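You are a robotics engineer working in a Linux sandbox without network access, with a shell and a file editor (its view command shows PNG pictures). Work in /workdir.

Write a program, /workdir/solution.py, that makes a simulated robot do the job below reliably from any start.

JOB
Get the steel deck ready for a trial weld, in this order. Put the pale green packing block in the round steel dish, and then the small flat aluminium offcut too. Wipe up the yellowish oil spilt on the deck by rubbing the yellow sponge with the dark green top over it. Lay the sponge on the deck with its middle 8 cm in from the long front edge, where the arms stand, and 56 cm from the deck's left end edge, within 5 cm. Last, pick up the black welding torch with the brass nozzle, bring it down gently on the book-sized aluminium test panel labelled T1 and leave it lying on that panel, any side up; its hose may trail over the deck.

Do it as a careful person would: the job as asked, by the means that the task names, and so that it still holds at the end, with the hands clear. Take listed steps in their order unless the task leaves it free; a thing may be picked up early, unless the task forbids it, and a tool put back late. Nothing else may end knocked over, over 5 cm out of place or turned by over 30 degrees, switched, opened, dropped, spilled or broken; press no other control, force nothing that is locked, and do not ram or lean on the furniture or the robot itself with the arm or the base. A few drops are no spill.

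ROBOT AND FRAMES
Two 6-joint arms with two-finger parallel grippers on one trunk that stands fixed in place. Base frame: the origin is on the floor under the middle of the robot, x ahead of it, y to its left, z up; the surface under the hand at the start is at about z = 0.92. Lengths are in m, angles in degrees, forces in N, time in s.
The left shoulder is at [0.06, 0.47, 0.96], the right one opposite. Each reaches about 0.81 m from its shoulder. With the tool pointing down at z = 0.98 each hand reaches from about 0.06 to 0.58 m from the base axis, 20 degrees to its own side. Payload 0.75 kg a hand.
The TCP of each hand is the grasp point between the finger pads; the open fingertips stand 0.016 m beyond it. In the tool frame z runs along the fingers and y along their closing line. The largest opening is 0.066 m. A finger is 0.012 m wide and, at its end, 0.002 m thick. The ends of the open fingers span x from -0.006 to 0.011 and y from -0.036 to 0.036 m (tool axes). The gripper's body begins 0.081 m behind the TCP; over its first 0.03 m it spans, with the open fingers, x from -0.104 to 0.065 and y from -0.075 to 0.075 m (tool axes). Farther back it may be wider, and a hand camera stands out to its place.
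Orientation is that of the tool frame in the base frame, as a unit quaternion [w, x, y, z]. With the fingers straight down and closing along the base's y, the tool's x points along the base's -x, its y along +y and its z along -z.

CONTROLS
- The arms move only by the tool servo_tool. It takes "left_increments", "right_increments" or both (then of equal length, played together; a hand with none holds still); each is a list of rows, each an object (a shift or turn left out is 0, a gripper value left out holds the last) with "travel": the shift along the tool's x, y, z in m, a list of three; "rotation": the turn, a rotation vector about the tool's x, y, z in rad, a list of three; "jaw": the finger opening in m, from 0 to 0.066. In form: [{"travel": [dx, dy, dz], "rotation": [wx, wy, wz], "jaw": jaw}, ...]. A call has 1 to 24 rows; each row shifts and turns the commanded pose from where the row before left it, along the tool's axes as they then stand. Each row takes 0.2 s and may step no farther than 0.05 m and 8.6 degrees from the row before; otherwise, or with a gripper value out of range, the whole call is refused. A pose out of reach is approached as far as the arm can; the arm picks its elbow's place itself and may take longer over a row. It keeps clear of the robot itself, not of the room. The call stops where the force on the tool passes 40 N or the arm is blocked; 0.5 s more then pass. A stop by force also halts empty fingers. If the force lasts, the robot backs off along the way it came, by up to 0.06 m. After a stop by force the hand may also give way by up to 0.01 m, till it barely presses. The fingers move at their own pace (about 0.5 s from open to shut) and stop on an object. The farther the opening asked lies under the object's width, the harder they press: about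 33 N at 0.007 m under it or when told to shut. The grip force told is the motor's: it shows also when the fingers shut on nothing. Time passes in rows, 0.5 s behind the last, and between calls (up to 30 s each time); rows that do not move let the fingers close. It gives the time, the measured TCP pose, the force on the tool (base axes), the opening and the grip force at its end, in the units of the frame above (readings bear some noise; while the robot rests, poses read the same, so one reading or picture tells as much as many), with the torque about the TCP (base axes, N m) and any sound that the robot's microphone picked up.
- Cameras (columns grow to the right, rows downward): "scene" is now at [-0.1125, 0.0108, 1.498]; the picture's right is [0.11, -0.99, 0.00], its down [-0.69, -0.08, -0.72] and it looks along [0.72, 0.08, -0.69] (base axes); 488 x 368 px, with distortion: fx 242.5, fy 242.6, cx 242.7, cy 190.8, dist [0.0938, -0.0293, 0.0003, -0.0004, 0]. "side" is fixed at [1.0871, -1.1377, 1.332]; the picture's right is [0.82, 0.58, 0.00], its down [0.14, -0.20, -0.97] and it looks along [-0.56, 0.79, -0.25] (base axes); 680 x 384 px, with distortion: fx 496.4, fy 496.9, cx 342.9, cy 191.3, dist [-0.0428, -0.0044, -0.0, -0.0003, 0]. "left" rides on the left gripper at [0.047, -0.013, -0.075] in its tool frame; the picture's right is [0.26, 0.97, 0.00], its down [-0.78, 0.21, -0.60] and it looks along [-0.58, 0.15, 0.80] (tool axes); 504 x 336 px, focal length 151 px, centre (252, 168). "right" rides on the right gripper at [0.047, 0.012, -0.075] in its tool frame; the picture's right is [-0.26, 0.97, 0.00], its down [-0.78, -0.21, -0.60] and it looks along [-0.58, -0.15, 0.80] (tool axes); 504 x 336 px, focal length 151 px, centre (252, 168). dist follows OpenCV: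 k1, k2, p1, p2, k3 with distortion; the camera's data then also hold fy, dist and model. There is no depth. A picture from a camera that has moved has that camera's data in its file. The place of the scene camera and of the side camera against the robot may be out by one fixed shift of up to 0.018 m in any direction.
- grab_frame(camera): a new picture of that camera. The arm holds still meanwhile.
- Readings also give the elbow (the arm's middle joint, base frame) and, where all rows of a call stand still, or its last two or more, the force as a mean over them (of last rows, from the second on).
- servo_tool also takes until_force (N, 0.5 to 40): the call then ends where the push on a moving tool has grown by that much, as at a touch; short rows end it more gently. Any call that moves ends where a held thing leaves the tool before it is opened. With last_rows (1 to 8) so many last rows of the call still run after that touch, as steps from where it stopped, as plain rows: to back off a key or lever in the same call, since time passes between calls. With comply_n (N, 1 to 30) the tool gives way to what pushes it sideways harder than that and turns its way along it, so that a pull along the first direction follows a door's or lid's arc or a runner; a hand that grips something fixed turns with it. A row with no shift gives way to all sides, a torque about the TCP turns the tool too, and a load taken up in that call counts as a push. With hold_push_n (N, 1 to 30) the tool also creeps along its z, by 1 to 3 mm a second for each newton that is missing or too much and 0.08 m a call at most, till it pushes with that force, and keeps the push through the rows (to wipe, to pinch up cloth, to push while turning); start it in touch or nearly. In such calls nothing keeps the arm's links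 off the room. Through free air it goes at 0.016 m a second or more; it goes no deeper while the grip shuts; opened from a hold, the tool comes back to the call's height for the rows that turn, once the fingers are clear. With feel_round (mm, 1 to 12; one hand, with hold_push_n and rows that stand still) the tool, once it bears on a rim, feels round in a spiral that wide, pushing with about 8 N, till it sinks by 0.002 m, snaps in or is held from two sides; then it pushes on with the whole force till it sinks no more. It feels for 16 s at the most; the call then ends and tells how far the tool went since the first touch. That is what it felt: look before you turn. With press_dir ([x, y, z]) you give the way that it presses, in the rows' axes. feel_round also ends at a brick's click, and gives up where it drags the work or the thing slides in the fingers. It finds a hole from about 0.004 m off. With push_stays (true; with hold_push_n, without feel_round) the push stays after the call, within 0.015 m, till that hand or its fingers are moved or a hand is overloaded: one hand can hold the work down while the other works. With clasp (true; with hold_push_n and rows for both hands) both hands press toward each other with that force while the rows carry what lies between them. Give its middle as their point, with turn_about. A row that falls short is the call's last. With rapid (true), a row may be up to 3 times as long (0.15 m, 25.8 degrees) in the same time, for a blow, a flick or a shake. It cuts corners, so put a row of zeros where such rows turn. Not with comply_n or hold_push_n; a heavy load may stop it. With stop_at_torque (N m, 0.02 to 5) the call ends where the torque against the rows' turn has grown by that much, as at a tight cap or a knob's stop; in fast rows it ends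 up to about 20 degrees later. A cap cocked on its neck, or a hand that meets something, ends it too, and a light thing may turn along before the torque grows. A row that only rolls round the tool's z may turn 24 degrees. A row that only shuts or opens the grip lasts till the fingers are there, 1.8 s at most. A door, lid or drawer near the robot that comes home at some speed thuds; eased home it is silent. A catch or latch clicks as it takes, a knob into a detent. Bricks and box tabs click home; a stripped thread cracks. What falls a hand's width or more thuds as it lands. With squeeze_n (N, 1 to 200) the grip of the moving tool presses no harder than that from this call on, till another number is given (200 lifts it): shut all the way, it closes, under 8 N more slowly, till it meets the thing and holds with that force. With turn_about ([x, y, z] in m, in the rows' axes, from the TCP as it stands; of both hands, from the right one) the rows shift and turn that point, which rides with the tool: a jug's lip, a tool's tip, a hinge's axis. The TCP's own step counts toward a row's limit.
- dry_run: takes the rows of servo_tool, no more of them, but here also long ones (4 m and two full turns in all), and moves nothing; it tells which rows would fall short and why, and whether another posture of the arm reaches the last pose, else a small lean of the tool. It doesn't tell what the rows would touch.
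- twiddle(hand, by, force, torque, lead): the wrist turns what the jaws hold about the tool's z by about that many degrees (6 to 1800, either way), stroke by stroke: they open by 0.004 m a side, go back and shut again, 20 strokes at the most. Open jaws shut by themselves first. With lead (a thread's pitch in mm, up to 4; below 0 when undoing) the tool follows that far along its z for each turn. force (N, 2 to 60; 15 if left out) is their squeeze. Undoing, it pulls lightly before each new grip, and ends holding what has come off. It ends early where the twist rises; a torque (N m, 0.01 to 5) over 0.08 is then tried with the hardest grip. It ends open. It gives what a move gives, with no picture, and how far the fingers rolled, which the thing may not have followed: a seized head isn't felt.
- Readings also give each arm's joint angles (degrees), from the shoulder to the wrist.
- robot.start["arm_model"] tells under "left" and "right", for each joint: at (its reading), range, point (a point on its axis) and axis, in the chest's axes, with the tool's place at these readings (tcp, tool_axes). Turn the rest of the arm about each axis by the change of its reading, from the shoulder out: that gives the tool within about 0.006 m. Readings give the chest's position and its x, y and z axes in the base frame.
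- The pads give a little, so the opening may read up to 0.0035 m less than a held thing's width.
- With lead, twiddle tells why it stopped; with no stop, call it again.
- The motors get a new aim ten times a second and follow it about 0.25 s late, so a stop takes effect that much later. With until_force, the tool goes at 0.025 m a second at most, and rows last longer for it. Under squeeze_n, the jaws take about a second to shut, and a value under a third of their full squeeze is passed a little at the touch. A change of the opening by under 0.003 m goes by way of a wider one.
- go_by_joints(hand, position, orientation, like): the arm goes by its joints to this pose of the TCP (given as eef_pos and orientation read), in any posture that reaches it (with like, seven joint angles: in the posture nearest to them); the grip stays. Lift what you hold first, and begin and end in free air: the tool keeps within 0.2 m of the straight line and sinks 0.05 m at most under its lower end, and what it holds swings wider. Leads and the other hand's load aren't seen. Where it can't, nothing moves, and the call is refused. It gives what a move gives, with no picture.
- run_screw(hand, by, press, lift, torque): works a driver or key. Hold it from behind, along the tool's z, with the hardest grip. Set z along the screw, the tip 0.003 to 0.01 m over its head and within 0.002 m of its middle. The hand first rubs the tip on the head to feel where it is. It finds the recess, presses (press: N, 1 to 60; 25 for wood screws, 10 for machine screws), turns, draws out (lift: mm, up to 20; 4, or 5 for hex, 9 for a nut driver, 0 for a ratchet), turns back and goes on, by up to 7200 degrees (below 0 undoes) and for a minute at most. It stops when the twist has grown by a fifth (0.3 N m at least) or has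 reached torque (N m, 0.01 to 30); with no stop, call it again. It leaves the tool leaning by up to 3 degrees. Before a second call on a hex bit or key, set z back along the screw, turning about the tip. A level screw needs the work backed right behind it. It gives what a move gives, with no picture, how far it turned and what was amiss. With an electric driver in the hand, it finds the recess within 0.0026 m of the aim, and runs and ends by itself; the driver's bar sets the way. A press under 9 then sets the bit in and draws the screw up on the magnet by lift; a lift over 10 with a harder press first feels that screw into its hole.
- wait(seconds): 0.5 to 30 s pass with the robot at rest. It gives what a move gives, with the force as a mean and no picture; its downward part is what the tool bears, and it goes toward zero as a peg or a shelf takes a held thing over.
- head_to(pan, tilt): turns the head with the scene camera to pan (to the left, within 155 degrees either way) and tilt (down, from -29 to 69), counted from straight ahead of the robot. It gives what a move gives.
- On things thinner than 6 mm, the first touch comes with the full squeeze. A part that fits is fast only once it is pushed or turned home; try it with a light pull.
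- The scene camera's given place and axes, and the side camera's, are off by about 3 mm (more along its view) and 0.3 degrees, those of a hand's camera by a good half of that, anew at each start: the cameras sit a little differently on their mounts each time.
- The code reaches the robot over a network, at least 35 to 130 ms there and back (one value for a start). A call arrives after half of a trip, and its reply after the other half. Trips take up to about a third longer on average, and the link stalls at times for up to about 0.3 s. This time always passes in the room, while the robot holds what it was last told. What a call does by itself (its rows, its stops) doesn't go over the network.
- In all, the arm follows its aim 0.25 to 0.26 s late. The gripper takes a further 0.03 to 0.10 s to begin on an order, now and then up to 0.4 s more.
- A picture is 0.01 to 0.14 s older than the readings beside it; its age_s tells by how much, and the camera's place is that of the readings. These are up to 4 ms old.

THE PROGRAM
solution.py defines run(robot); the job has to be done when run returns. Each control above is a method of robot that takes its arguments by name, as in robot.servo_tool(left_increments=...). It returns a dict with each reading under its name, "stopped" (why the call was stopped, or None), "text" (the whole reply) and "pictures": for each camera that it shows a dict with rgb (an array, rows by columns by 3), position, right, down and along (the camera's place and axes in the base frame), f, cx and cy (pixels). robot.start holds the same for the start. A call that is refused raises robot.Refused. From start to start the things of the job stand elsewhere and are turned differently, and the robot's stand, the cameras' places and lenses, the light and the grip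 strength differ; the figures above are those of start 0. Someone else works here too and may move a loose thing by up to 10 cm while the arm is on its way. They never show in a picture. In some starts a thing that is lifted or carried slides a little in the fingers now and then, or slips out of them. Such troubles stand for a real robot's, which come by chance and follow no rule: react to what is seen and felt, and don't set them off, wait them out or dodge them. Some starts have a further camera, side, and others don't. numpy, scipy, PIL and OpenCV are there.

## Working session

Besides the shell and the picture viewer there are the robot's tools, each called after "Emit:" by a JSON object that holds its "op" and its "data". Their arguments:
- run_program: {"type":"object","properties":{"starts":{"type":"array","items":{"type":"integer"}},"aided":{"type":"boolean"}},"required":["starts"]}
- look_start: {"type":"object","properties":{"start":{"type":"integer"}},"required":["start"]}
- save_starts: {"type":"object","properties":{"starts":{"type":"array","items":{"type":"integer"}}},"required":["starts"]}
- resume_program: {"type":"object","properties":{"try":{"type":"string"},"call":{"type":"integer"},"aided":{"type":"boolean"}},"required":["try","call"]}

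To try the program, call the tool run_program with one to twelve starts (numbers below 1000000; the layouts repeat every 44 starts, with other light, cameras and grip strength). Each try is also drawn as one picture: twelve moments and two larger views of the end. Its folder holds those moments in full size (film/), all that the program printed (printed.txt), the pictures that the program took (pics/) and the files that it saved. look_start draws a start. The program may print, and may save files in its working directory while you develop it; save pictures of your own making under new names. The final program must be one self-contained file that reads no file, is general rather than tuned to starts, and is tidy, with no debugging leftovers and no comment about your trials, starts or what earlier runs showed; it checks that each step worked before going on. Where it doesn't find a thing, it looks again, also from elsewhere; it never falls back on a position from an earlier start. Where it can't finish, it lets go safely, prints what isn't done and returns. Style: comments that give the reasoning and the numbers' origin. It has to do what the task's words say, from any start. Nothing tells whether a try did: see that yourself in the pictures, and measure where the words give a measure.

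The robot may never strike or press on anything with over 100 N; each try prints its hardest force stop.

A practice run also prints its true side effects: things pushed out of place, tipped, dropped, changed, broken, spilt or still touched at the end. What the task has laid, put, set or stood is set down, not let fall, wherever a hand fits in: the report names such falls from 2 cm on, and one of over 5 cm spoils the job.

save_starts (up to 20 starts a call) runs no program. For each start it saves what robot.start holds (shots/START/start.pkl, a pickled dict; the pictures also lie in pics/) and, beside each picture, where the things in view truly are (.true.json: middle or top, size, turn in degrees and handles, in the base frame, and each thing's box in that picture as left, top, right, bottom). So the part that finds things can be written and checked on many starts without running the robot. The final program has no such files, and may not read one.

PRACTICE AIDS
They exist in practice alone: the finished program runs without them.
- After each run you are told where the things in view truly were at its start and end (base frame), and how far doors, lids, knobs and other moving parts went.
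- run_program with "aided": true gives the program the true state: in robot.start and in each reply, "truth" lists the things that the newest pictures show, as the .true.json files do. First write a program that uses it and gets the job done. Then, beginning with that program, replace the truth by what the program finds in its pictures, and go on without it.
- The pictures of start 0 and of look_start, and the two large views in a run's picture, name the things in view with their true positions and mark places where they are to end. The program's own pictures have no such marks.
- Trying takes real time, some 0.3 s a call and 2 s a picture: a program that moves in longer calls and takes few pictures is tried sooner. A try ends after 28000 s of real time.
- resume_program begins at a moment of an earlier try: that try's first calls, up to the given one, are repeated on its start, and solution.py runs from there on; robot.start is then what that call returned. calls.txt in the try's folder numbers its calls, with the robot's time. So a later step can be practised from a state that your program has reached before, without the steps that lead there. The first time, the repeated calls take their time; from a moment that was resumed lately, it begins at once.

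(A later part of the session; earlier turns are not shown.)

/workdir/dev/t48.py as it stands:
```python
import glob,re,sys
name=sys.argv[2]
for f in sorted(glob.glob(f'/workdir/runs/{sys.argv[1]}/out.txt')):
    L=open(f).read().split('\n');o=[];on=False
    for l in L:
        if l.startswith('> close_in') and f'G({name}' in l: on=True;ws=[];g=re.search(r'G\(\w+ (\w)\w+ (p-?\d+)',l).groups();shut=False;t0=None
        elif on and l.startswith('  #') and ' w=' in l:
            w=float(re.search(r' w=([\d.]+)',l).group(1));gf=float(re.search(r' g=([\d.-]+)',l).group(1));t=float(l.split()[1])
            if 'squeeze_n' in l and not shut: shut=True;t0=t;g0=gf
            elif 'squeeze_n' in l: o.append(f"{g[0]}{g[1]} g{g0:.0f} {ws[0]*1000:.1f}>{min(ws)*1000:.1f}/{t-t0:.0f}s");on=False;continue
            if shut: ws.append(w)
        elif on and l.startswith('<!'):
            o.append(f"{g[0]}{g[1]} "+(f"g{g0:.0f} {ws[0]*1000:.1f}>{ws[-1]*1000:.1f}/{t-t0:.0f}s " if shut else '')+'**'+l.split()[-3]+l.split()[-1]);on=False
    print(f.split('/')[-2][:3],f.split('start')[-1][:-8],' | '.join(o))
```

Emit:
{"op": "run_program", "data": {"starts": [133,137,138,139,143,145,146,147,152,153,154,156], "aided": true}}

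```text
start 133: the program ran to its end; ended at 406 s after 288 calls; force stops 0; side effects: shim block tipped; shim block doesn't lie flat; sponge was laid on the spill, not wiped over it; packing block was let fall 5 cm into its place; picture: runs/022_start133/film.png
truly, at the start (base frame, m): packing block middle [0.348, -0.242, 0.95], turned 78.0 degrees; steel parts dish middle [0.298, 0.216, 0.941], turned 154.0 degrees; aluminium offcut middle [0.371, -0.134, 0.945], turned 78.0 degrees; sponge middle [0.522, 0.339, 0.936]; steel deck top [0.57, -0.15, 0.92], turned -90.0 degrees; welding torch middle [0.641, -0.292, 0.938], turned -90.0 degrees; aluminium test panel middle [0.341, -0.179, 0.931], turned 78.0 degrees; gas nozzle middle [0.541, -0.201, 0.93], turned -90.0 degrees; pliers middle [0.342, 0.449, 0.928], turned -90.0 degrees
truly, at the end (base frame, m): packing block middle [0.302, 0.116, 0.949], turned 89.0 degrees; steel parts dish middle [0.298, 0.216, 0.941], turned 154.0 degrees; aluminium offcut middle [0.37, -0.134, 0.945], turned 78.0 degrees; sponge middle [0.522, 0.339, 0.936]; steel deck top [0.57, -0.15, 0.92], turned -90.0 degrees; welding torch middle [0.641, -0.292, 0.938], turned -90.0 degrees; aluminium test panel middle [0.341, -0.179, 0.931], turned 78.0 degrees; pliers middle [0.342, 0.449, 0.928], turned -90.0 degrees; gas nozzle middle [0.541, -0.201, 0.93], turned -90.0 degrees
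truly, parts that move: torch trigger slides from 0 (shut) to 5 (open) mm: -0 at the start, -0 to -0 on the way, -0 at the end
Trying again: the left hand lost its grip
Trying again: the left hand lost its grip
Trying again: the block isn't where it was
Trying again: the block isn't where it was
Trying again: the block isn't where it was
Trying again: the block isn't where it was
Trying again: the block isn't where it was
Trying again: the block isn't where it was
Trying again: the block isn't where it was
Trying again: the block isn't where it was
Trying again: the block isn't where it was
Trying again: the block isn't where it was
Trying again: the block isn't where it was
Trying again: the block isn't where it was
Trying again: the block isn't where it was
Trying again: the block isn't where it was
Trying again: the block isn't where it was
Trying again: the block isn't where it was
Trying again: the block isn't where it was
Not done: put the block in the dish
Not done: put the offcut in the dish
Not done: wipe up the oil and lay the sponge down
Not done: lay the torch on the panel

start 137: the program ran to its end; ended at 427 s after 323 calls; force stops 0; side effects: none; picture: runs/022_start137/film.png
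truly, at the start (base frame, m): packing block middle [0.36, -0.225, 0.95], turned -90.0 degrees; steel parts dish middle [0.291, 0.18, 0.941], turned 113.0 degrees; aluminium offcut middle [0.36, -0.335, 0.945], turned -90.0 degrees; sponge middle [0.516, 0.221, 0.936]; steel deck top [0.57, -0.2, 0.92], turned -90.0 degrees; welding torch middle [0.641, -0.342, 0.938], turned -90.0 degrees; aluminium test panel middle [0.38, -0.285, 0.931], turned -90.0 degrees; gas nozzle middle [0.54, -0.252, 0.93], turned -90.0 degrees; pliers middle [0.342, 0.399, 0.928], turned -90.0 degrees; torch trigger middle [0.662, -0.353, 0.939], slid to -0.0 (shut 0.0, open 0.005)
truly, at the end (base frame, m): packing block middle [0.276, 0.169, 0.942], turned -63.0 degrees; steel parts dish middle [0.291, 0.18, 0.941], turned 113.0 degrees; aluminium offcut middle [0.313, 0.189, 0.937], turned -64.0 degrees; sponge middle [0.29, -0.02, 0.936]; steel deck top [0.57, -0.2, 0.92], turned -90.0 degrees; welding torch middle [0.366, -0.365, 0.951], turned -89.0 degrees; aluminium test panel middle [0.381, -0.284, 0.931], turned -90.0 degrees; pliers middle [0.342, 0.399, 0.928], turned -90.0 degrees; torch trigger middle [0.388, -0.375, 0.954], slid to -0.0 (shut 0.0, open 0.005); gas nozzle middle [0.267, -0.272, 0.944], turned -91.0 degrees; torch hose middle [0.635, -0.631, 0.938]
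truly, parts that move: torch trigger slides from 0 (shut) to 5 (open) mm: -0 at the start, -0 to -0 on the way, -0 at the end; spray bottle trigger turns from 0 (shut) to 20 (open) degrees: -0 at the start, -0 to -0 on the way, -0 at the end
All done.

start 138: the program ran to its end; ended at 521 s after 382 calls; force stops 1, the hardest at 40 N; side effects: none; picture: runs/022_start138/film.png
truly, at the start (base frame, m): packing block middle [0.379, -0.315, 0.95], turned 83.0 degrees; steel parts dish middle [0.291, 0.233, 0.941], turned -91.0 degrees; aluminium offcut middle [0.392, -0.206, 0.945], turned 83.0 degrees; sponge middle [0.469, 0.275, 0.936]; steel deck top [0.57, -0.15, 0.92], turned -90.0 degrees; welding torch middle [0.641, -0.292, 0.938], turned -90.0 degrees; aluminium test panel middle [0.366, -0.253, 0.931], turned 83.0 degrees; gas nozzle middle [0.54, -0.202, 0.93], turned -90.0 degrees; torch trigger middle [0.662, -0.303, 0.939], slid to -0.0 (shut 0.0, open 0.005); pliers middle [0.342, 0.449, 0.928], turned -90.0 degrees
truly, at the end (base frame, m): packing block middle [0.303, 0.246, 0.942], turned 137.0 degrees; steel parts dish middle [0.291, 0.233, 0.941], turned -90.0 degrees; aluminium offcut middle [0.274, 0.212, 0.937], turned 136.0 degrees; sponge middle [0.289, 0.036, 0.936]; steel deck top [0.57, -0.15, 0.92], turned -90.0 degrees; welding torch middle [0.359, -0.296, 0.955], turned -118.0 degrees; aluminium test panel middle [0.367, -0.252, 0.931], turned 84.0 degrees; pliers middle [0.342, 0.449, 0.928], turned -90.0 degrees; torch trigger middle [0.373, -0.315, 0.956], slid to -0.0 (shut 0.0, open 0.005); torch hose middle [0.493, -0.614, 0.94]; gas nozzle middle [0.315, -0.167, 0.953], turned -120.0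 degrees
truly, parts that move: torch trigger slides from 0 (shut) to 5 (open) mm: -0 at the start, -0 to -0 on the way, -0 at the end; spray bottle trigger turns from 0 (shut) to 20 (open) degrees: -0 at the start, -0 to -0 on the way, -0 at the end
All done.

start 139: the program ran to its end; ended at 488 s after 389 calls; force stops 0; side effects: none; picture: runs/022_start139/film.png
truly, at the start (base frame, m): packing block middle [0.37, -0.268, 0.95], turned -83.0 degrees; steel parts dish middle [0.34, 0.25, 0.941], turned -6.0 degrees; aluminium offcut middle [0.383, -0.377, 0.945], turned -83.0 degrees; sponge middle [0.543, 0.116, 0.936]; steel deck top [0.57, -0.15, 0.92], turned -90.0 degrees; welding torch middle [0.641, -0.292, 0.938], turned -90.0 degrees; aluminium test panel middle [0.397, -0.325, 0.931], turned -83.0 degrees; gas nozzle middle [0.54, -0.202, 0.93], turned -90.0 degrees; torch trigger middle [0.662, -0.303, 0.939], slid to -0.0 (shut 0.0, open 0.005); pliers middle [0.342, 0.449, 0.928], turned -90.0 degrees
truly, at the end (base frame, m): packing block middle [0.333, 0.235, 0.942], turned -42.0 degrees; steel parts dish middle [0.34, 0.25, 0.941], turned -6.0 degrees; aluminium offcut middle [0.362, 0.271, 0.937], turned -41.0 degrees; sponge middle [0.29, 0.027, 0.936]; steel deck top [0.57, -0.15, 0.92], turned -90.0 degrees; welding torch middle [0.385, -0.393, 0.951], turned -85.0 degrees; aluminium test panel middle [0.395, -0.328, 0.931], turned -83.0 degrees; pliers middle [0.342, 0.449, 0.928], turned -90.0 degrees; torch trigger middle [0.408, -0.402, 0.954], slid to -0.0 (shut 0.0, open 0.005); gas nozzle middle [0.28, -0.308, 0.945], turned -87.0 degrees
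truly, parts that move: torch trigger slides from 0 (shut) to 5 (open) mm: -0 at the start, -0 to -0 on the way, -0 at the end; spray bottle trigger turns from 0 (shut) to 20 (open) degrees: -0 at the start, -0 to -0 on the way, -0 at the end
Trying again: the left hand lost its grip
All done.

start 143: the program ran to its end; ended at 500 s after 409 calls; force stops 0; side effects: none; picture: runs/022_start143/film.png
truly, at the start (base frame, m): packing block middle [0.347, -0.242, 0.95], turned 110.0 degrees; steel parts dish middle [0.287, 0.202, 0.941], turned -90.0 degrees; aluminium offcut middle [0.31, -0.138, 0.945], turned 110.0 degrees; sponge middle [0.487, 0.296, 0.936]; steel deck top [0.57, -0.15, 0.92], turned -90.0 degrees; welding torch middle [0.641, -0.292, 0.938], turned -90.0 degrees; aluminium test panel middle [0.308, -0.192, 0.931], turned 110.0 degrees; gas nozzle middle [0.541, -0.201, 0.93], turned -90.0 degrees; pliers middle [0.342, 0.449, 0.928], turned -90.0 degrees
truly, at the end (base frame, m): packing block middle [0.296, 0.216, 0.942], turned 139.0 degrees; steel parts dish middle [0.287, 0.202, 0.941], turned -90.0 degrees; aluminium offcut middle [0.267, 0.186, 0.937], turned 139.0 degrees; sponge middle [0.285, 0.025, 0.936]; steel deck top [0.57, -0.15, 0.92], turned -90.0 degrees; welding torch middle [0.329, -0.26, 0.952], turned -75.0 degrees; aluminium test panel middle [0.309, -0.192, 0.931], turned 110.0 degrees; pliers middle [0.342, 0.449, 0.928], turned -90.0 degrees; torch trigger middle [0.353, -0.265, 0.954], slid to -0.0 (shut 0.0, open 0.005); gas nozzle middle [0.21, -0.194, 0.949], turned -78.0 degrees; torch hose middle [0.649, -0.538, 0.939]
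truly, parts that move: torch trigger slides from 0 (shut) to 5 (open) mm: -0 at the start, -0 to -0 on the way, -0 at the end; spray bottle trigger turns from 0 (shut) to 20 (open) degrees: -0 at the start, -0 to -0 on the way, -0 at the end
Trying again: the block has moved
Trying again: the left hand lost its grip
Trying again: a finger has caught the sponge's edge
All done.

start 145: the program ran to its end; ended at 516 s after 393 calls; force stops 0; side effects: none; picture: runs/022_start145/film.png
truly, at the start (base frame, m): packing block middle [0.339, -0.162, 0.95], turned -78.0 degrees; steel parts dish middle [0.377, 0.296, 0.941], turned 171.0 degrees; aluminium offcut middle [0.362, -0.269, 0.945], turned -78.0 degrees; sponge middle [0.594, 0.185, 0.936]; steel deck top [0.62, -0.1, 0.92], turned -90.0 degrees; welding torch middle [0.691, -0.242, 0.938], turned -90.0 degrees; aluminium test panel middle [0.371, -0.216, 0.931], turned -78.0 degrees; gas nozzle middle [0.591, -0.151, 0.93], turned -90.0 degrees; pliers middle [0.392, 0.499, 0.928], turned -90.0 degrees
truly, at the end (base frame, m): packing block middle [0.384, 0.309, 0.942], turned -19.0 degrees; steel parts dish middle [0.377, 0.295, 0.941], turned 171.0 degrees; aluminium offcut middle [0.358, 0.272, 0.937], turned -22.0 degrees; sponge middle [0.347, 0.071, 0.936]; steel deck top [0.62, -0.1, 0.92], turned -90.0 degrees; welding torch middle [0.373, -0.291, 0.951], turned -80.0 degrees; aluminium test panel middle [0.372, -0.216, 0.931], turned -78.0 degrees; pliers middle [0.392, 0.499, 0.928], turned -90.0 degrees; torch trigger middle [0.396, -0.298, 0.954], slid to -0.0 (shut 0.0, open 0.005); gas nozzle middle [0.26, -0.216, 0.945], turned -78.0 degrees
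truly, parts that move: torch trigger slides from 0 (shut) to 5 (open) mm: -0 at the start, -0 to -0 on the way, -0 at the end; spray bottle trigger turns from 0 (shut) to 20 (open) degrees: -0 at the start, -0 to -0 on the way, -0 at the end
Trying again: the right hand lost its grip
Trying again: the left hand lost its grip
All done.

start 146: the program ran to its end; ended at 481 s after 337 calls; force stops 0; side effects: none; picture: runs/022_start146/film.png
truly, at the start (base frame, m): packing block middle [0.364, -0.252, 0.95], turned -115.0 degrees; steel parts dish middle [0.296, 0.083, 0.941], turned 172.0 degrees; aluminium offcut middle [0.318, -0.352, 0.945], turned -115.0 degrees; sponge middle [0.436, 0.051, 0.936]; steel deck top [0.57, -0.25, 0.92], turned -90.0 degrees; welding torch middle [0.641, -0.392, 0.938], turned -90.0 degrees; aluminium test panel middle [0.357, -0.315, 0.931], turned -115.0 degrees; gas nozzle middle [0.541, -0.301, 0.93], turned -90.0 degrees; pliers middle [0.342, 0.349, 0.928], turned -90.0 degrees
truly, at the end (base frame, m): packing block middle [0.282, 0.086, 0.942], turned -102.0 degrees; steel parts dish middle [0.296, 0.082, 0.941], turned 172.0 degrees; aluminium offcut middle [0.327, 0.084, 0.937], turned -104.0 degrees; sponge middle [0.296, -0.049, 0.936]; steel deck top [0.57, -0.25, 0.92], turned -90.0 degrees; welding torch middle [0.339, -0.36, 0.955], turned -141.0 degrees; aluminium test panel middle [0.363, -0.318, 0.931], turned -117.0 degrees; torch trigger middle [0.344, -0.383, 0.957], slid to -0.0 (shut 0.0, open 0.005); pliers middle [0.342, 0.349, 0.928], turned -90.0 degrees; gas nozzle middle [0.349, -0.225, 0.954], turned -142.0 degrees; torch hose middle [0.418, -0.713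, 0.939]
truly, parts that move: torch trigger slides from 0 (shut) to 5 (open) mm: -0 at the start, -0 to -0 on the way, -0 at the end; spray bottle trigger turns from 0 (shut) to 20 (open) degrees: -0 at the start, -0 to -0 on the way, -0 at the end
Trying again: the fingers have a poor hold of the offcut
Trying again: the fingers have a poor hold of the offcut
All done.

start 147: the program ran to its end; ended at 460 s after 353 calls; force stops 1, the hardest at 40 N; side effects: none; picture: runs/022_start147/film.png
truly, at the start (base frame, m): packing block middle [0.346, -0.174, 0.95], turned -92.0 degrees; steel parts dish middle [0.323, 0.204, 0.941], turned -116.0 degrees; aluminium offcut middle [0.343, -0.284, 0.945], turned -92.0 degrees; sponge middle [0.474, 0.278, 0.936]; steel deck top [0.57, -0.15, 0.92], turned -90.0 degrees; welding torch middle [0.641, -0.292, 0.938], turned -90.0 degrees; aluminium test panel middle [0.364, -0.234, 0.931], turned -92.0 degrees; gas nozzle middle [0.54, -0.202, 0.93], turned -90.0 degrees; pliers middle [0.342, 0.449, 0.928], turned -90.0 degrees
truly, at the end (base frame, m): packing block middle [0.34, 0.216, 0.942], turned -42.0 degrees; steel parts dish middle [0.323, 0.204, 0.941], turned -116.0 degrees; aluminium offcut middle [0.309, 0.183, 0.937], turned -42.0 degrees; sponge middle [0.307, 0.049, 0.936]; steel deck top [0.57, -0.15, 0.92], turned -90.0 degrees; welding torch middle [0.364, -0.287, 0.955], turned -113.0 degrees; aluminium test panel middle [0.364, -0.234, 0.931], turned -91.0 degrees; pliers middle [0.342, 0.449, 0.928], turned -90.0 degrees; torch trigger middle [0.379, -0.305, 0.956], slid to -0.0 (shut 0.0, open 0.005); torch hose middle [0.515, -0.606, 0.939]; gas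 nozzle middle [0.308, -0.163, 0.953], turned -114.0 degrees
truly, parts that move: torch trigger slides from 0 (shut) to 5 (open) mm: -0 at the start, -0 to -0 on the way, -0 at the end; spray bottle trigger turns from 0 (shut) to 20 (open) degrees: -0 at the start, -0 to -0 on the way, -0 at the end
Trying again: a finger has caught the sponge's edge
All done.

start 152: the program ran to its end; ended at 383 s after 301 calls; force stops 0; side effects: none; picture: runs/022_start152/film.png
truly, at the start (base frame, m): packing block middle [0.362, -0.256, 0.95], turned -113.0 degrees; steel parts dish middle [0.297, 0.115, 0.941], turned -121.0 degrees; aluminium offcut middle [0.319, -0.357, 0.945], turned -113.0 degrees; sponge middle [0.504, 0.077, 0.936]; steel deck top [0.57, -0.25, 0.92], turned -90.0 degrees; welding torch middle [0.641, -0.392, 0.938], turned -90.0 degrees; aluminium test panel middle [0.357, -0.319, 0.931], turned -113.0 degrees; pliers middle [0.342, 0.349, 0.928], turned -90.0 degrees; gas nozzle middle [0.541, -0.301, 0.93], turned -90.0 degrees; scouring pad middle [0.66, 0.24, 0.925], turned -78.0 degrees; torch trigger middle [0.663, -0.402, 0.939], slid to -0.0 (shut 0.0, open 0.005)
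truly, at the end (base frame, m): packing block middle [0.313, 0.1, 0.942], turned -124.0 degrees; steel parts dish middle [0.297, 0.113, 0.941], turned -122.0 degrees; aluminium offcut middle [0.278, 0.127, 0.937], turned -122.0 degrees; sponge middle [0.296, -0.055, 0.936]; steel deck top [0.57, -0.25, 0.92], turned -90.0 degrees; welding torch middle [0.322, -0.361, 0.955], turned -142.0 degrees; aluminium test panel middle [0.352, -0.316, 0.931], turned -114.0 degrees; torch trigger middle [0.326, -0.385, 0.957], slid to -0.0 (shut 0.0, open 0.005); pliers middle [0.342, 0.349, 0.928], turned -90.0 degrees; gas nozzle middle [0.333, -0.226, 0.954], turned -142.0 degrees; torch hose middle [0.403, -0.716, 0.938]
truly, parts that move: torch trigger slides from 0 (shut) to 5 (open) mm: -0 at the start, -0 to -0 on the way, -0 at the end; spray bottle trigger turns from 0 (shut) to 20 (open) degrees: -0 at the start, -0 to -0 on the way, -0 at the end
Trying again: the left hand lost its grip
All done.

start 153: the program ran to its end; ended at 571 s after 448 calls; force stops 0; side effects: none; picture: runs/022_start153/film.png
truly, at the start (base frame, m): packing block middle [0.284, -0.236, 0.95], turned 23.0 degrees; steel parts dish middle [0.341, 0.237, 0.941], turned -129.0 degrees; aluminium offcut middle [0.386, -0.193, 0.945], turned 23.0 degrees; sponge middle [0.514, 0.257, 0.936]; steel deck top [0.57, -0.15, 0.92], turned -90.0 degrees; welding torch middle [0.641, -0.292, 0.938], turned -90.0 degrees; aluminium test panel middle [0.332, -0.194, 0.931], turned 23.0 degrees; gas nozzle middle [0.541, -0.201, 0.93], turned -90.0 degrees; pliers middle [0.342, 0.449, 0.928], turned -90.0 degrees
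truly, at the end (base frame, m): packing block middle [0.35, 0.239, 0.942], turned 135.0 degrees; steel parts dish middle [0.341, 0.234, 0.941], turned -132.0 degrees; aluminium offcut middle [0.31, 0.209, 0.937], turned 133.0 degrees; sponge middle [0.285, 0.033, 0.936]; steel deck top [0.57, -0.15, 0.92], turned -90.0 degrees; welding torch middle [0.355, -0.199, 0.955], turned -44.0 degrees; aluminium test panel middle [0.333, -0.195, 0.931], turned 23.0 degrees; pliers middle [0.342, 0.449, 0.928], turned -90.0 degrees; gas nozzle middle [0.22, -0.208, 0.954], turned -45.0 degrees; torch trigger middle [0.378, -0.191, 0.957], slid to -0.0 (shut 0.0, open 0.005)
truly, parts that move: torch trigger slides from 0 (shut) to 5 (open) mm: -0 at the start, -0 to -0 on the way, -0 at the end; spray bottle trigger turns from 0 (shut) to 20 (open) degrees: -0 at the start, -0 to -0 on the way, -0 at the end
Trying again: the left hand lost its grip
Trying again: the left hand lost its grip
Trying again: a finger has caught the sponge's edge
Trying again: the right hand lost its grip
All done.

start 154: the program ran to its end; ended at 567 s after 472 calls; force stops 1, the hardest at 40 N; side effects: sponge on the floor; sponge was dropped, not set down; picture: runs/022_start154/film.png
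truly, at the start (base frame, m): packing block middle [0.261, -0.331, 0.95], turned -18.0 degrees; steel parts dish middle [0.308, 0.153, 0.941], turned -99.0 degrees; aluminium offcut middle [0.365, -0.366, 0.945], turned -18.0 degrees; sponge middle [0.488, 0.17, 0.936]; steel deck top [0.57, -0.25, 0.92], turned -90.0 degrees; welding torch middle [0.641, -0.392, 0.938], turned -90.0 degrees; aluminium test panel middle [0.324, -0.331, 0.931], turned -18.0 degrees; pliers middle [0.342, 0.349, 0.928], turned -90.0 degrees; gas nozzle middle [0.54, -0.302, 0.93], turned -90.0 degrees
truly, at the end (base frame, m): packing block middle [0.288, 0.137, 0.942], turned 121.0 degrees; steel parts dish middle [0.308, 0.153, 0.941], turned -99.0 degrees; aluminium offcut middle [0.324, 0.162, 0.937], turned 120.0 degrees; sponge middle [0.284, -0.061, 0.016]; steel deck top [0.57, -0.25, 0.92], turned -90.0 degrees; welding torch middle [0.641, -0.392, 0.938], turned -90.0 degrees; aluminium test panel middle [0.326, -0.329, 0.931], turned -18.0 degrees; pliers middle [0.342, 0.349, 0.928], turned -90.0 degrees; gas nozzle middle [0.54, -0.302, 0.93], turned -90.0 degrees; torch trigger middle [0.662, -0.403, 0.939], slid to -0.0 (shut 0.0, open 0.005)
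truly, parts that move: torch trigger slides from 0 (shut) to 5 (open) mm: -0 at the start, -0 to -0 on the way, -0 at the end; spray bottle trigger turns from 0 (shut) to 20 (open) degrees: -0 at the start, -0 to -0 on the way, -0 at the end
Trying again: the left hand lost its grip
Trying again: can't see the sponge
Trying again: can't see the sponge
Trying again: can't see the sponge
Trying again: can't see the sponge
Trying again: can't see the sponge
Trying again: can't see the sponge
Trying again: can't see the sponge
Trying again: can't see the sponge
Trying again: can't see the sponge
Trying again: can't see the sponge
Trying again: can't see the sponge
Trying again: can't see the sponge
Trying again: can't see the sponge
Trying again: can't see the sponge
Trying again: can't see the sponge
Trying again: can't see the sponge
Trying again: can't see the sponge
Not done: wipe up the oil and lay the sponge down
Not done: lay the torch on the panel

start 156: the program ran to its end; ended at 387 s after 293 calls; force stops 0; side effects: none; picture: runs/022_start156/film.png
truly, at the start (base frame, m): packing block middle [0.338, -0.439, 0.95], turned 88.0 degrees; steel parts dish middle [0.298, 0.115, 0.941], turned -152.0 degrees; aluminium offcut middle [0.343, -0.329, 0.945], turned 88.0 degrees; sponge middle [0.484, 0.232, 0.936]; steel deck top [0.57, -0.25, 0.92], turned -90.0 degrees; welding torch middle [0.641, -0.392, 0.938], turned -90.0 degrees; aluminium test panel middle [0.321, -0.378, 0.931], turned 88.0 degrees; pliers middle [0.342, 0.349, 0.928], turned -90.0 degrees; gas nozzle middle [0.541, -0.301, 0.93], turned -90.0 degrees; torch trigger middle [0.663, -0.402, 0.939], slid to -0.0 (shut 0.0, open 0.005); scouring pad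 middle [0.66, 0.24, 0.925], turned -78.0 degrees
truly, at the end (base frame, m): packing block middle [0.315, 0.107, 0.942], turned 59.0 degrees; steel parts dish middle [0.298, 0.114, 0.941], turned -152.0 degrees; aluminium offcut middle [0.272, 0.122, 0.937], turned 57.0 degrees; sponge middle [0.302, -0.048, 0.936]; steel deck top [0.57, -0.25, 0.92], turned -90.0 degrees; welding torch middle [0.31, -0.449, 0.954], turned -108.0 degrees; aluminium test panel middle [0.318, -0.378, 0.931], turned 88.0 degrees; torch trigger middle [0.327, -0.466, 0.956], slid to -0.0 (shut 0.0, open 0.005); gas nozzle middle [0.245, -0.33, 0.952], turned -109.0 degrees; pliers middle [0.342, 0.349, 0.928], turned -90.0 degrees; torch hose middle [0.49, -0.731, 0.939]
truly, parts that move: torch trigger slides from 0 (shut) to 5 (open) mm: -0 at the start, -0 to -0 on the way, -0 at the end; spray bottle trigger turns from 0 (shut) to 20 (open) degrees: -0 at the start, -0 to -0 on the way, -0 at the end
All done.
```

```bash
cd /workdir; for n in block offcut sponge torch; do echo == $n; python3 dev/t48.py '022*' $n | grep '\*\*' | cut -c1-300; done
```

```text
== block
022 133 rp15 g9 39.1>38.8/17s | lp0 g8 38.4>21.0/3s **lostgrip | lp0 g5 38.4>32.3/7s **lostgrip
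022 143 rp15 **blockmoved | rp15 g9 38.9>38.9/14s | lp0 g8 38.9>38.9/14s
022 145 rp15 g6 38.9>28.8/4s **lostgrip | rp15 g6 38.9>38.9/15s | lp10 g9 39.2>38.9/18s
022 153 rp5 g5 39.2>39.1/15s | lp10 g8 38.2>20.0/3s **lostgrip | lp5 g9 38.3>38.0/16s
== offcut
022 146 rp30 g24 0.0>0.0/1s **ofoffcut | rp30 g24 0.0>0.0/1s **ofoffcut | rp30 g31 22.9>22.7/20s
== sponge
022 143 lp35 g7 35.9>37.8/6s **lostgrip | lp35 **theedge | lp35 g6 39.7>39.7/3s
022 147 lp35 **theedge | lp35 g12 29.1>29.1/70s
022 153 lp35 g7 36.4>34.6/59s **lostgrip | lp35 **theedge | lp35 g8 36.5>36.4/15s
== torch
```

View /workdir/runs/022_start154/film.png

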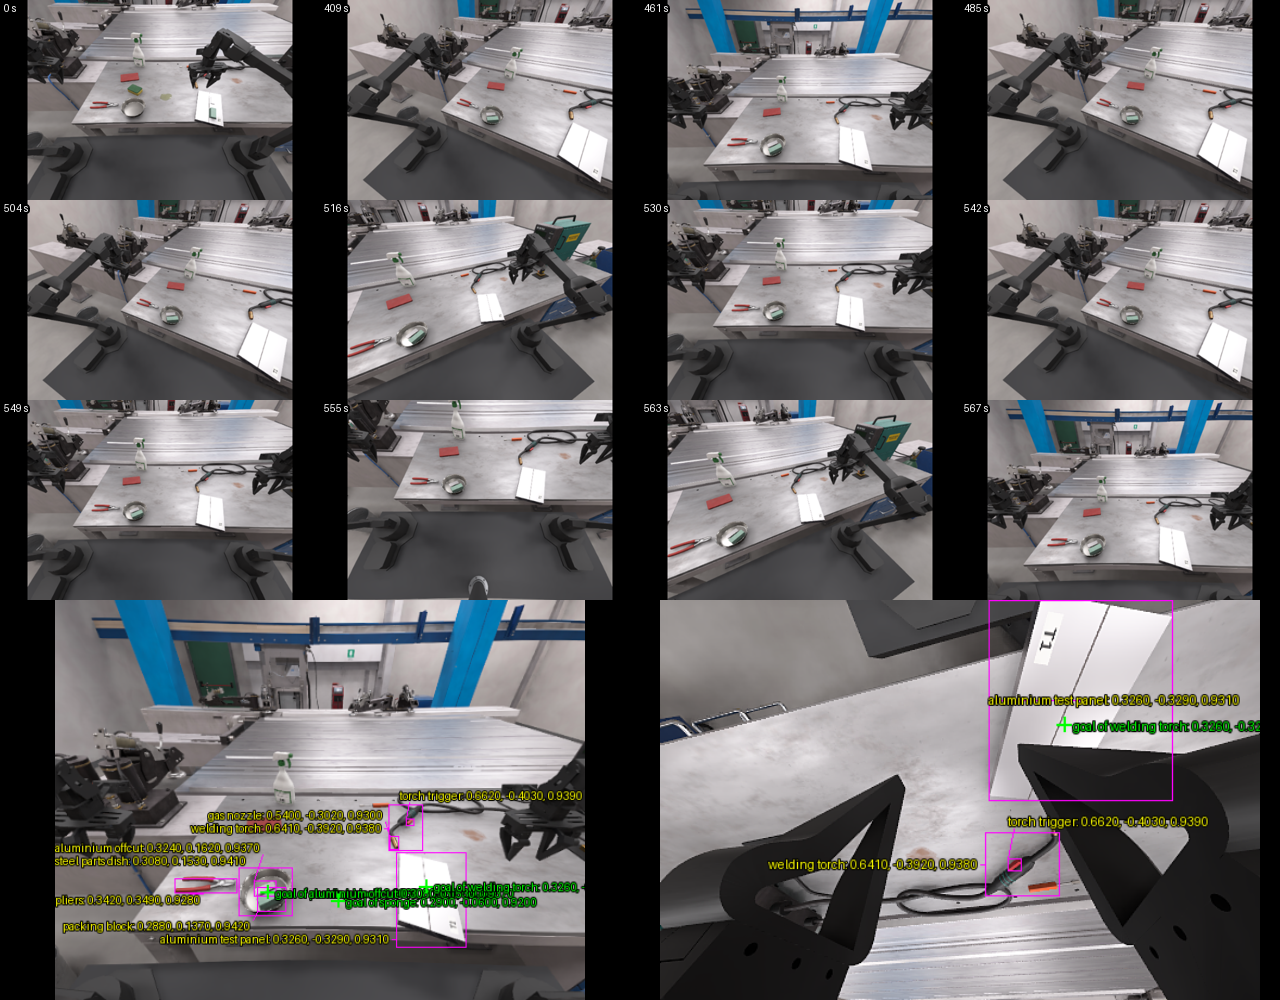

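```bash
cd /workdir && n=$(grep -n "lost its grip" runs/022_start154/out.txt | head -1 | cut -d: -f1); sed -n "$((n-50)),$((n+22))p" runs/022_start154/out.txt | cut -c1-230
```

```text
  #165 233.9 l1  [0.5033, 0.1969, 0.9936] d[0, 1, -11] t[0.5, 0.6] F[-8, 3, -2] e50 j38,99 w=0.0658 g=0.0 
> sight left sponge
  #166 PIC 21 left sight:sponge
      find_sponge 0.97 P(0.491,0.180,0.920,57 w60) [ 0.2 -0.2] 1.0
      find_sponge 0.50 P(0.519,0.189,0.942,-37 w60) [ 2.4 -8.2] 12.3
< sight P(0.491,0.180,0.920,57 w60)
  #167 236.1 l2  [0.5002, 0.1946, 0.9749] d[1, 2, -9] t[0.3, 0.5] F[14, -3, 7] e54 j38,96 w=0.0659 g=0.7 
  #168 236.8 l1  [0.4997, 0.1931, 0.9774] d[1, 3, -13] t[0.4, 0.7] F[-17, 6, -5] e54 j39,96 w=0.0659 g=1.0 
  #169 237.6 l1  [0.499, 0.1927, 0.9801] d[1, 3, -16] t[0.4, 0.8] F[-15, 5, -6] e53 j39,97 w=0.0658 g=0.0 
  #170 238.4 l1  [0.4992, 0.1922, 0.9839] d[1, 3, -15] t[0.4, 0.8] F[-17, 5, -6] e52 j39,98 w=0.0658 g=0.1 
> sight left sponge
  #171 PIC 22 left sight:sponge
      find_sponge 0.97 P(0.489,0.178,0.920,54 w60) [ 0.1 -0.3] 0.2
      find_sponge 0.56 P(0.514,0.185,0.942,-41 w60) [ 2.2 -7.6] 13.2
< sight P(0.489,0.178,0.920,54 w60)
  #172 240.6 l1  [0.4976, 0.1895, 0.9843] d[1, 3, -13] t[0.6, 0.9] F[9, -2, 3] e52 j39,98 w=0.0658 g=0.1 
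  #173 241.4 l1  [0.4972, 0.1889, 0.9826] d[1, 3, -12] t[0.5, 0.8] F[16, -4, 4] e53 j39,97 w=0.0658 g=0.2 
  #174 242.2 l1  [0.4955, 0.1861, 0.9761] d[1, 3, -13] t[0.5, 0.8] F[18, -5, 4] e54 j39,96 w=0.0659 g=0.1 
  #175 242.9 l1  [0.4935, 0.1831, 0.9696] d[2, 3, -14] t[0.3, 0.9] F[21, -6, 6] e56 j39,95 w=0.0659 g=0.3 
  #176 243.7 l1  [0.4934, 0.1824, 0.9685] d[3, 3, -15] t[0.3, 0.9] F[22, -5, 6] e56 j39,94 w=0.0659 g=0.5 
  #177 244.5 l1  [0.4921, 0.1819, 0.9672] d[3, 3, -17] t[0.4, 1.0] F[24, -7, 4] e56 j39,94 w=0.066 g=0.3 
  #178 245.3 l1  [0.4905, 0.1794, 0.9629] d[4, 4, -17] t[0.4, 1.0] F[26, -6, 4] e58 j39,93 w=0.066 g=0.6 
  #179 246.1 l1  [0.4892, 0.1782, 0.9612] d[4, 4, -17] t[0.4, 1.0] F[23, -6, 4] e58 j39,93 w=0.066 g=0.5 
  #180 247.7 l1 {'squeeze_n': 200} [0.4879, 0.1769, 0.9617] d[2, 3, -17] t[0.2, 1.0] F[2, 0, 1] e58 j39,93 w=0.0389 g=6.1 stopped in row 1 (left hand): the held thing left the tool; the commanded pose is now the measured one
  #182 250.6 l1 {'squeeze_n': 200} [0.4871, 0.1759, 0.9692] d[2, 2, -9] t[-0.1, 0.6] F[26, -8, 2] e58 j39,93 w=0.036 g=7.2 
  #183 251.4 l1  [0.487, 0.1758, 0.9694] d[2, 2, -9] t[0.0, 0.6] F[24, -8, 1] e58 j39,93 w=0.036 g=6.8 
< take (G(sponge left p35 r0 o0),16.194)
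> wipe G(sponge left p35 r0 o0) (0.09,0.06,0.032)
> carry G(sponge left p35 r0 o0) P(0.424,-0.052,0.920,-55 w60)
  #184 252.6 l3  [0.4795, 0.178, 0.9881] d[3, 0, -12] t[-0.0, 0.6] F[24, -9, 0] e59 j39,94 w=0.0356 g=5.8 
  #185 256.4 l16  [0.421, -0.0455, 1.0032] d[0, 2, 4] t[0.0, -0.3] F[-15, 19, -6] e62 j6,48 w=0.0356 g=6.2 
  #186 257.6 l3  [0.4249, -0.0509, 0.987] d[0, 1, 10] t[-0.4, -0.5] F[3, -3, 7] e63 j6,46 w=0.0356 g=5.6 
  #187 258.3 l1  [0.4243, -0.0508, 0.9752] d[0, 1, 10] t[-0.4, -0.5] F[2, -3, 7] e65 j6,44 w=0.0356 g=5.3 
  #188 259.1 l1  [0.425, -0.0515, 0.9701] d[1, 1, 9] t[-0.4, -0.5] F[2, -4, 6] e65 j6,43 w=0.0356 g=5.4 
  #189 259.9 l1  [0.4247, -0.0515, 0.9667] d[0, 1, 10] t[-0.4, -0.5] F[2, -4, 7] e66 j6,42 w=0.0356 g=5.6 
  #190 260.7 l1  [0.4247, -0.0511, 0.9628] d[0, 1, 10] t[-0.4, -0.5] F[2, -3, 6] e66 j6,42 w=0.0356 g=5.4 
  #191 261.5 l1  [0.4254, -0.0524, 0.96] d[1, 0, 11] t[-0.5, -0.7] F[1, -3, 9] e66 j6,41 w=0.0356 g=5.8 
  #192 262.3 l1  [0.4256, -0.0526, 0.9578] d[1, 0, 13] t[-0.6, -0.8] F[2, -2, 9] e67 j6,40 w=0.0356 g=6.3 
  #193 263.0 l1  [0.4252, -0.0524, 0.9547] d[1, 0, 14] t[-0.7, -0.7] F[2, -4, 8] e67 j6,40 w=0.0358 g=6.1 
  #194 263.8 l1  [0.4256, -0.0528, 0.9523] d[1, -1, 15] t[-0.8, -0.9] F[1, -1, 9] e68 j6,39 w=0.0358 g=5.9 
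  #195 264.6 l1  [0.4257, -0.0528, 0.9503] d[1, -1, 17] t[-1.1, -1.0] F[2, -3, 10] e68 j7,38 w=0.0358 g=6.1 
  #196 265.4 l1  [0.4262, -0.0536, 0.9483] d[2, -1, 19] t[-1.3, -1.2] F[2, -3, 10] e68 j7,38 w=0.0358 g=5.9 
  #197 266.2 l1  [0.4267, -0.0538, 0.9462] d[2, -2, 21] t[-1.5, -1.4] F[2, -3, 12] e69 j7,37 w=0.0358 g=6.3 
  #198 266.9 l1  [0.4266, -0.0536, 0.9458] d[2, -1, 17] t[-1.4, -1.4] F[-5, 6, 5] e69 j7,37 w=0.0358 g=6.6 
  #199 268.3 l4 {'hold_push_n': 3} [0.4544, -0.0317, 0.949] d[-5, -4, 3] t[-1.0, -0.6] F[-16, 14, 1] e67 j11,40 w=0.0356 g=5.5 
  #200 270.3 l7 {'hold_push_n': 3} [0.4042, -0.0685, 0.946] d[14, 8, -3] t[0.1, -1.1] F[-9, 18, 4] e67 j2,39 w=0.0358 g=6.3 
  #201 271.5 l3 {'hold_push_n': 3} [0.4028, -0.0932, 0.9442] d[1, 0, -2] t[-0.4, -0.3] F[-9, 21, 8] e59 j3,43 w=0.0358 g=6.5 
  #202 273.7 l7 {'hold_push_n': 3} [0.4541, -0.0571, 0.9402] d[-17, -12, -4] t[-0.3, 1.2] F[-16, 16, 4] e58 j11,45 w=0.0353 g=5.1 
  #203 275.5 l4 {'hold_push_n': 3} [0.4506, -0.0145, 0.9362] d[3, -3, -4] t[-0.2, -0.1] F[12, -20, 11] e73 j13,37 w=0.0331 g=2.3 
  #204 276.3 l8 {'hold_push_n': 3} [0.4499, -0.0151, 0.9362] d[72, 44, 0] t[-0.2, -0.0] F[-4, 5, -2] e73 j13,37 w=0.0348 g=0.2 stopped in row 1 (left hand): the held thing left the tool; the commanded pose is now the measured one
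<! wipe the left hand lost its grip
<! wipe_and_lay the left hand lost its grip
> let_go
  #205 277.3 l1 {'squeeze_n': 200} [0.4494, -0.0152, 0.9362] d[-1, 0, 0] t[0.0, 0.0] F[-9, 9, -2] e73 j13,38 w=0.0658 g=0.0 
  #206 278.9 l5  [0.4496, -0.0146, 0.9576] d[0, 1, -23] t[1.7, 1.4] F[1, 0, -9] e68 j11,44 w=0.0658 g=0.0 
  #207 280.0 l3  [0.4499, -0.0153, 0.9816] d[0, 0, -21] t[1.7, 1.2] F[0, -1, -9] e65 j10,48 w=0.0658 g=0.2 
  #208 281.0 l1  [0.4507, -0.015, 0.9862] d[1, 0, -17] t[1.4, 0.8] F[15, -16, 1] e65 j10,48 w=0.0398 g=0.0 
  #209 282.0 l2  [0.4423, -0.0052, 1.0151] d[2, -4, -13] t[0.7, 0.5] F[16, -19, 1] e66 j10,50 w=0.0658 g=0.0 
> wipe_and_lay
> survey oil sponge
  #210 283.0 l2  [0.4397, -0.0011, 1.0419] d[1, -2, -20] t[1.4, 1.1] F[-2, -1, -8] e62 j10,56 w=0.0658 g=0.0 
  #211 286.2 l13  [0.2723, 0.4725, 1.1437] d[2, 3, -6] t[-1.5, 0.6] F[1, -1, -8] e98 j2,107 w=0.0658 g=0.1 
  #212 287.1 l0 {'position': [0.27, 0.47, 1.15]} [0.2705, 0.4702, 1.1449] d[1, 0, -5] t[-0.5, 1.0] F[-4, 2, -10] e98 j0,108 w=0.0658 g=0.0 
  #214 PIC 23 scene survey:oil
   known panelP(0.319,-0.326,0.920,-18 w150) dishP(0.301,0.160,0.920,0) torchP(0.700,-0.405,0.920,-45 w36) nozzleP(0.543,-0.298,0.920,2 w22) blockP(0.285,0.146,0.934,121 w40) offcutP(0.312,0.170,0.934,-60 w24) spongeP(0.460,-0.047
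   truth packing block[0.288, 0.137, 0.942]121.0 steel parts dish[0.308, 0.153, 0.941]-99.0 aluminium offcut[0.324, 0.162, 0.937]120.0 sponge[0.461, -0.056, 0.952] steel deck[0.57, -0.25, 0.92]-90.0 welding torch[0.641, -0.392, 0.
> take sponge . .
  #215 295.7 l13  [0.4272, -0.0047, 1.0391] d[-2, 5, -11] t[1.4, 0.9] F[-13, 14, -4] e69 j-2,49 w=0.0658 g=0.0 
  #216 296.9 l3  [0.4291, -0.0086, 1.0006] d[0, 1, -4] t[0.5, 0.3] F[2, -3, 7] e74 j-2,41 w=0.0658 g=0.1 
> sight left sponge
  #217 PIC 24 left sight:sponge
      find_sponge 0.91 P(0.469,-0.035,0.920,-48 w32) [ 0.6 -3.5] 6.2
      find_sponge 0.47 P(0.468,-0.035,0.942,-48 w32) [-0.2 -4. ] 26.7
```

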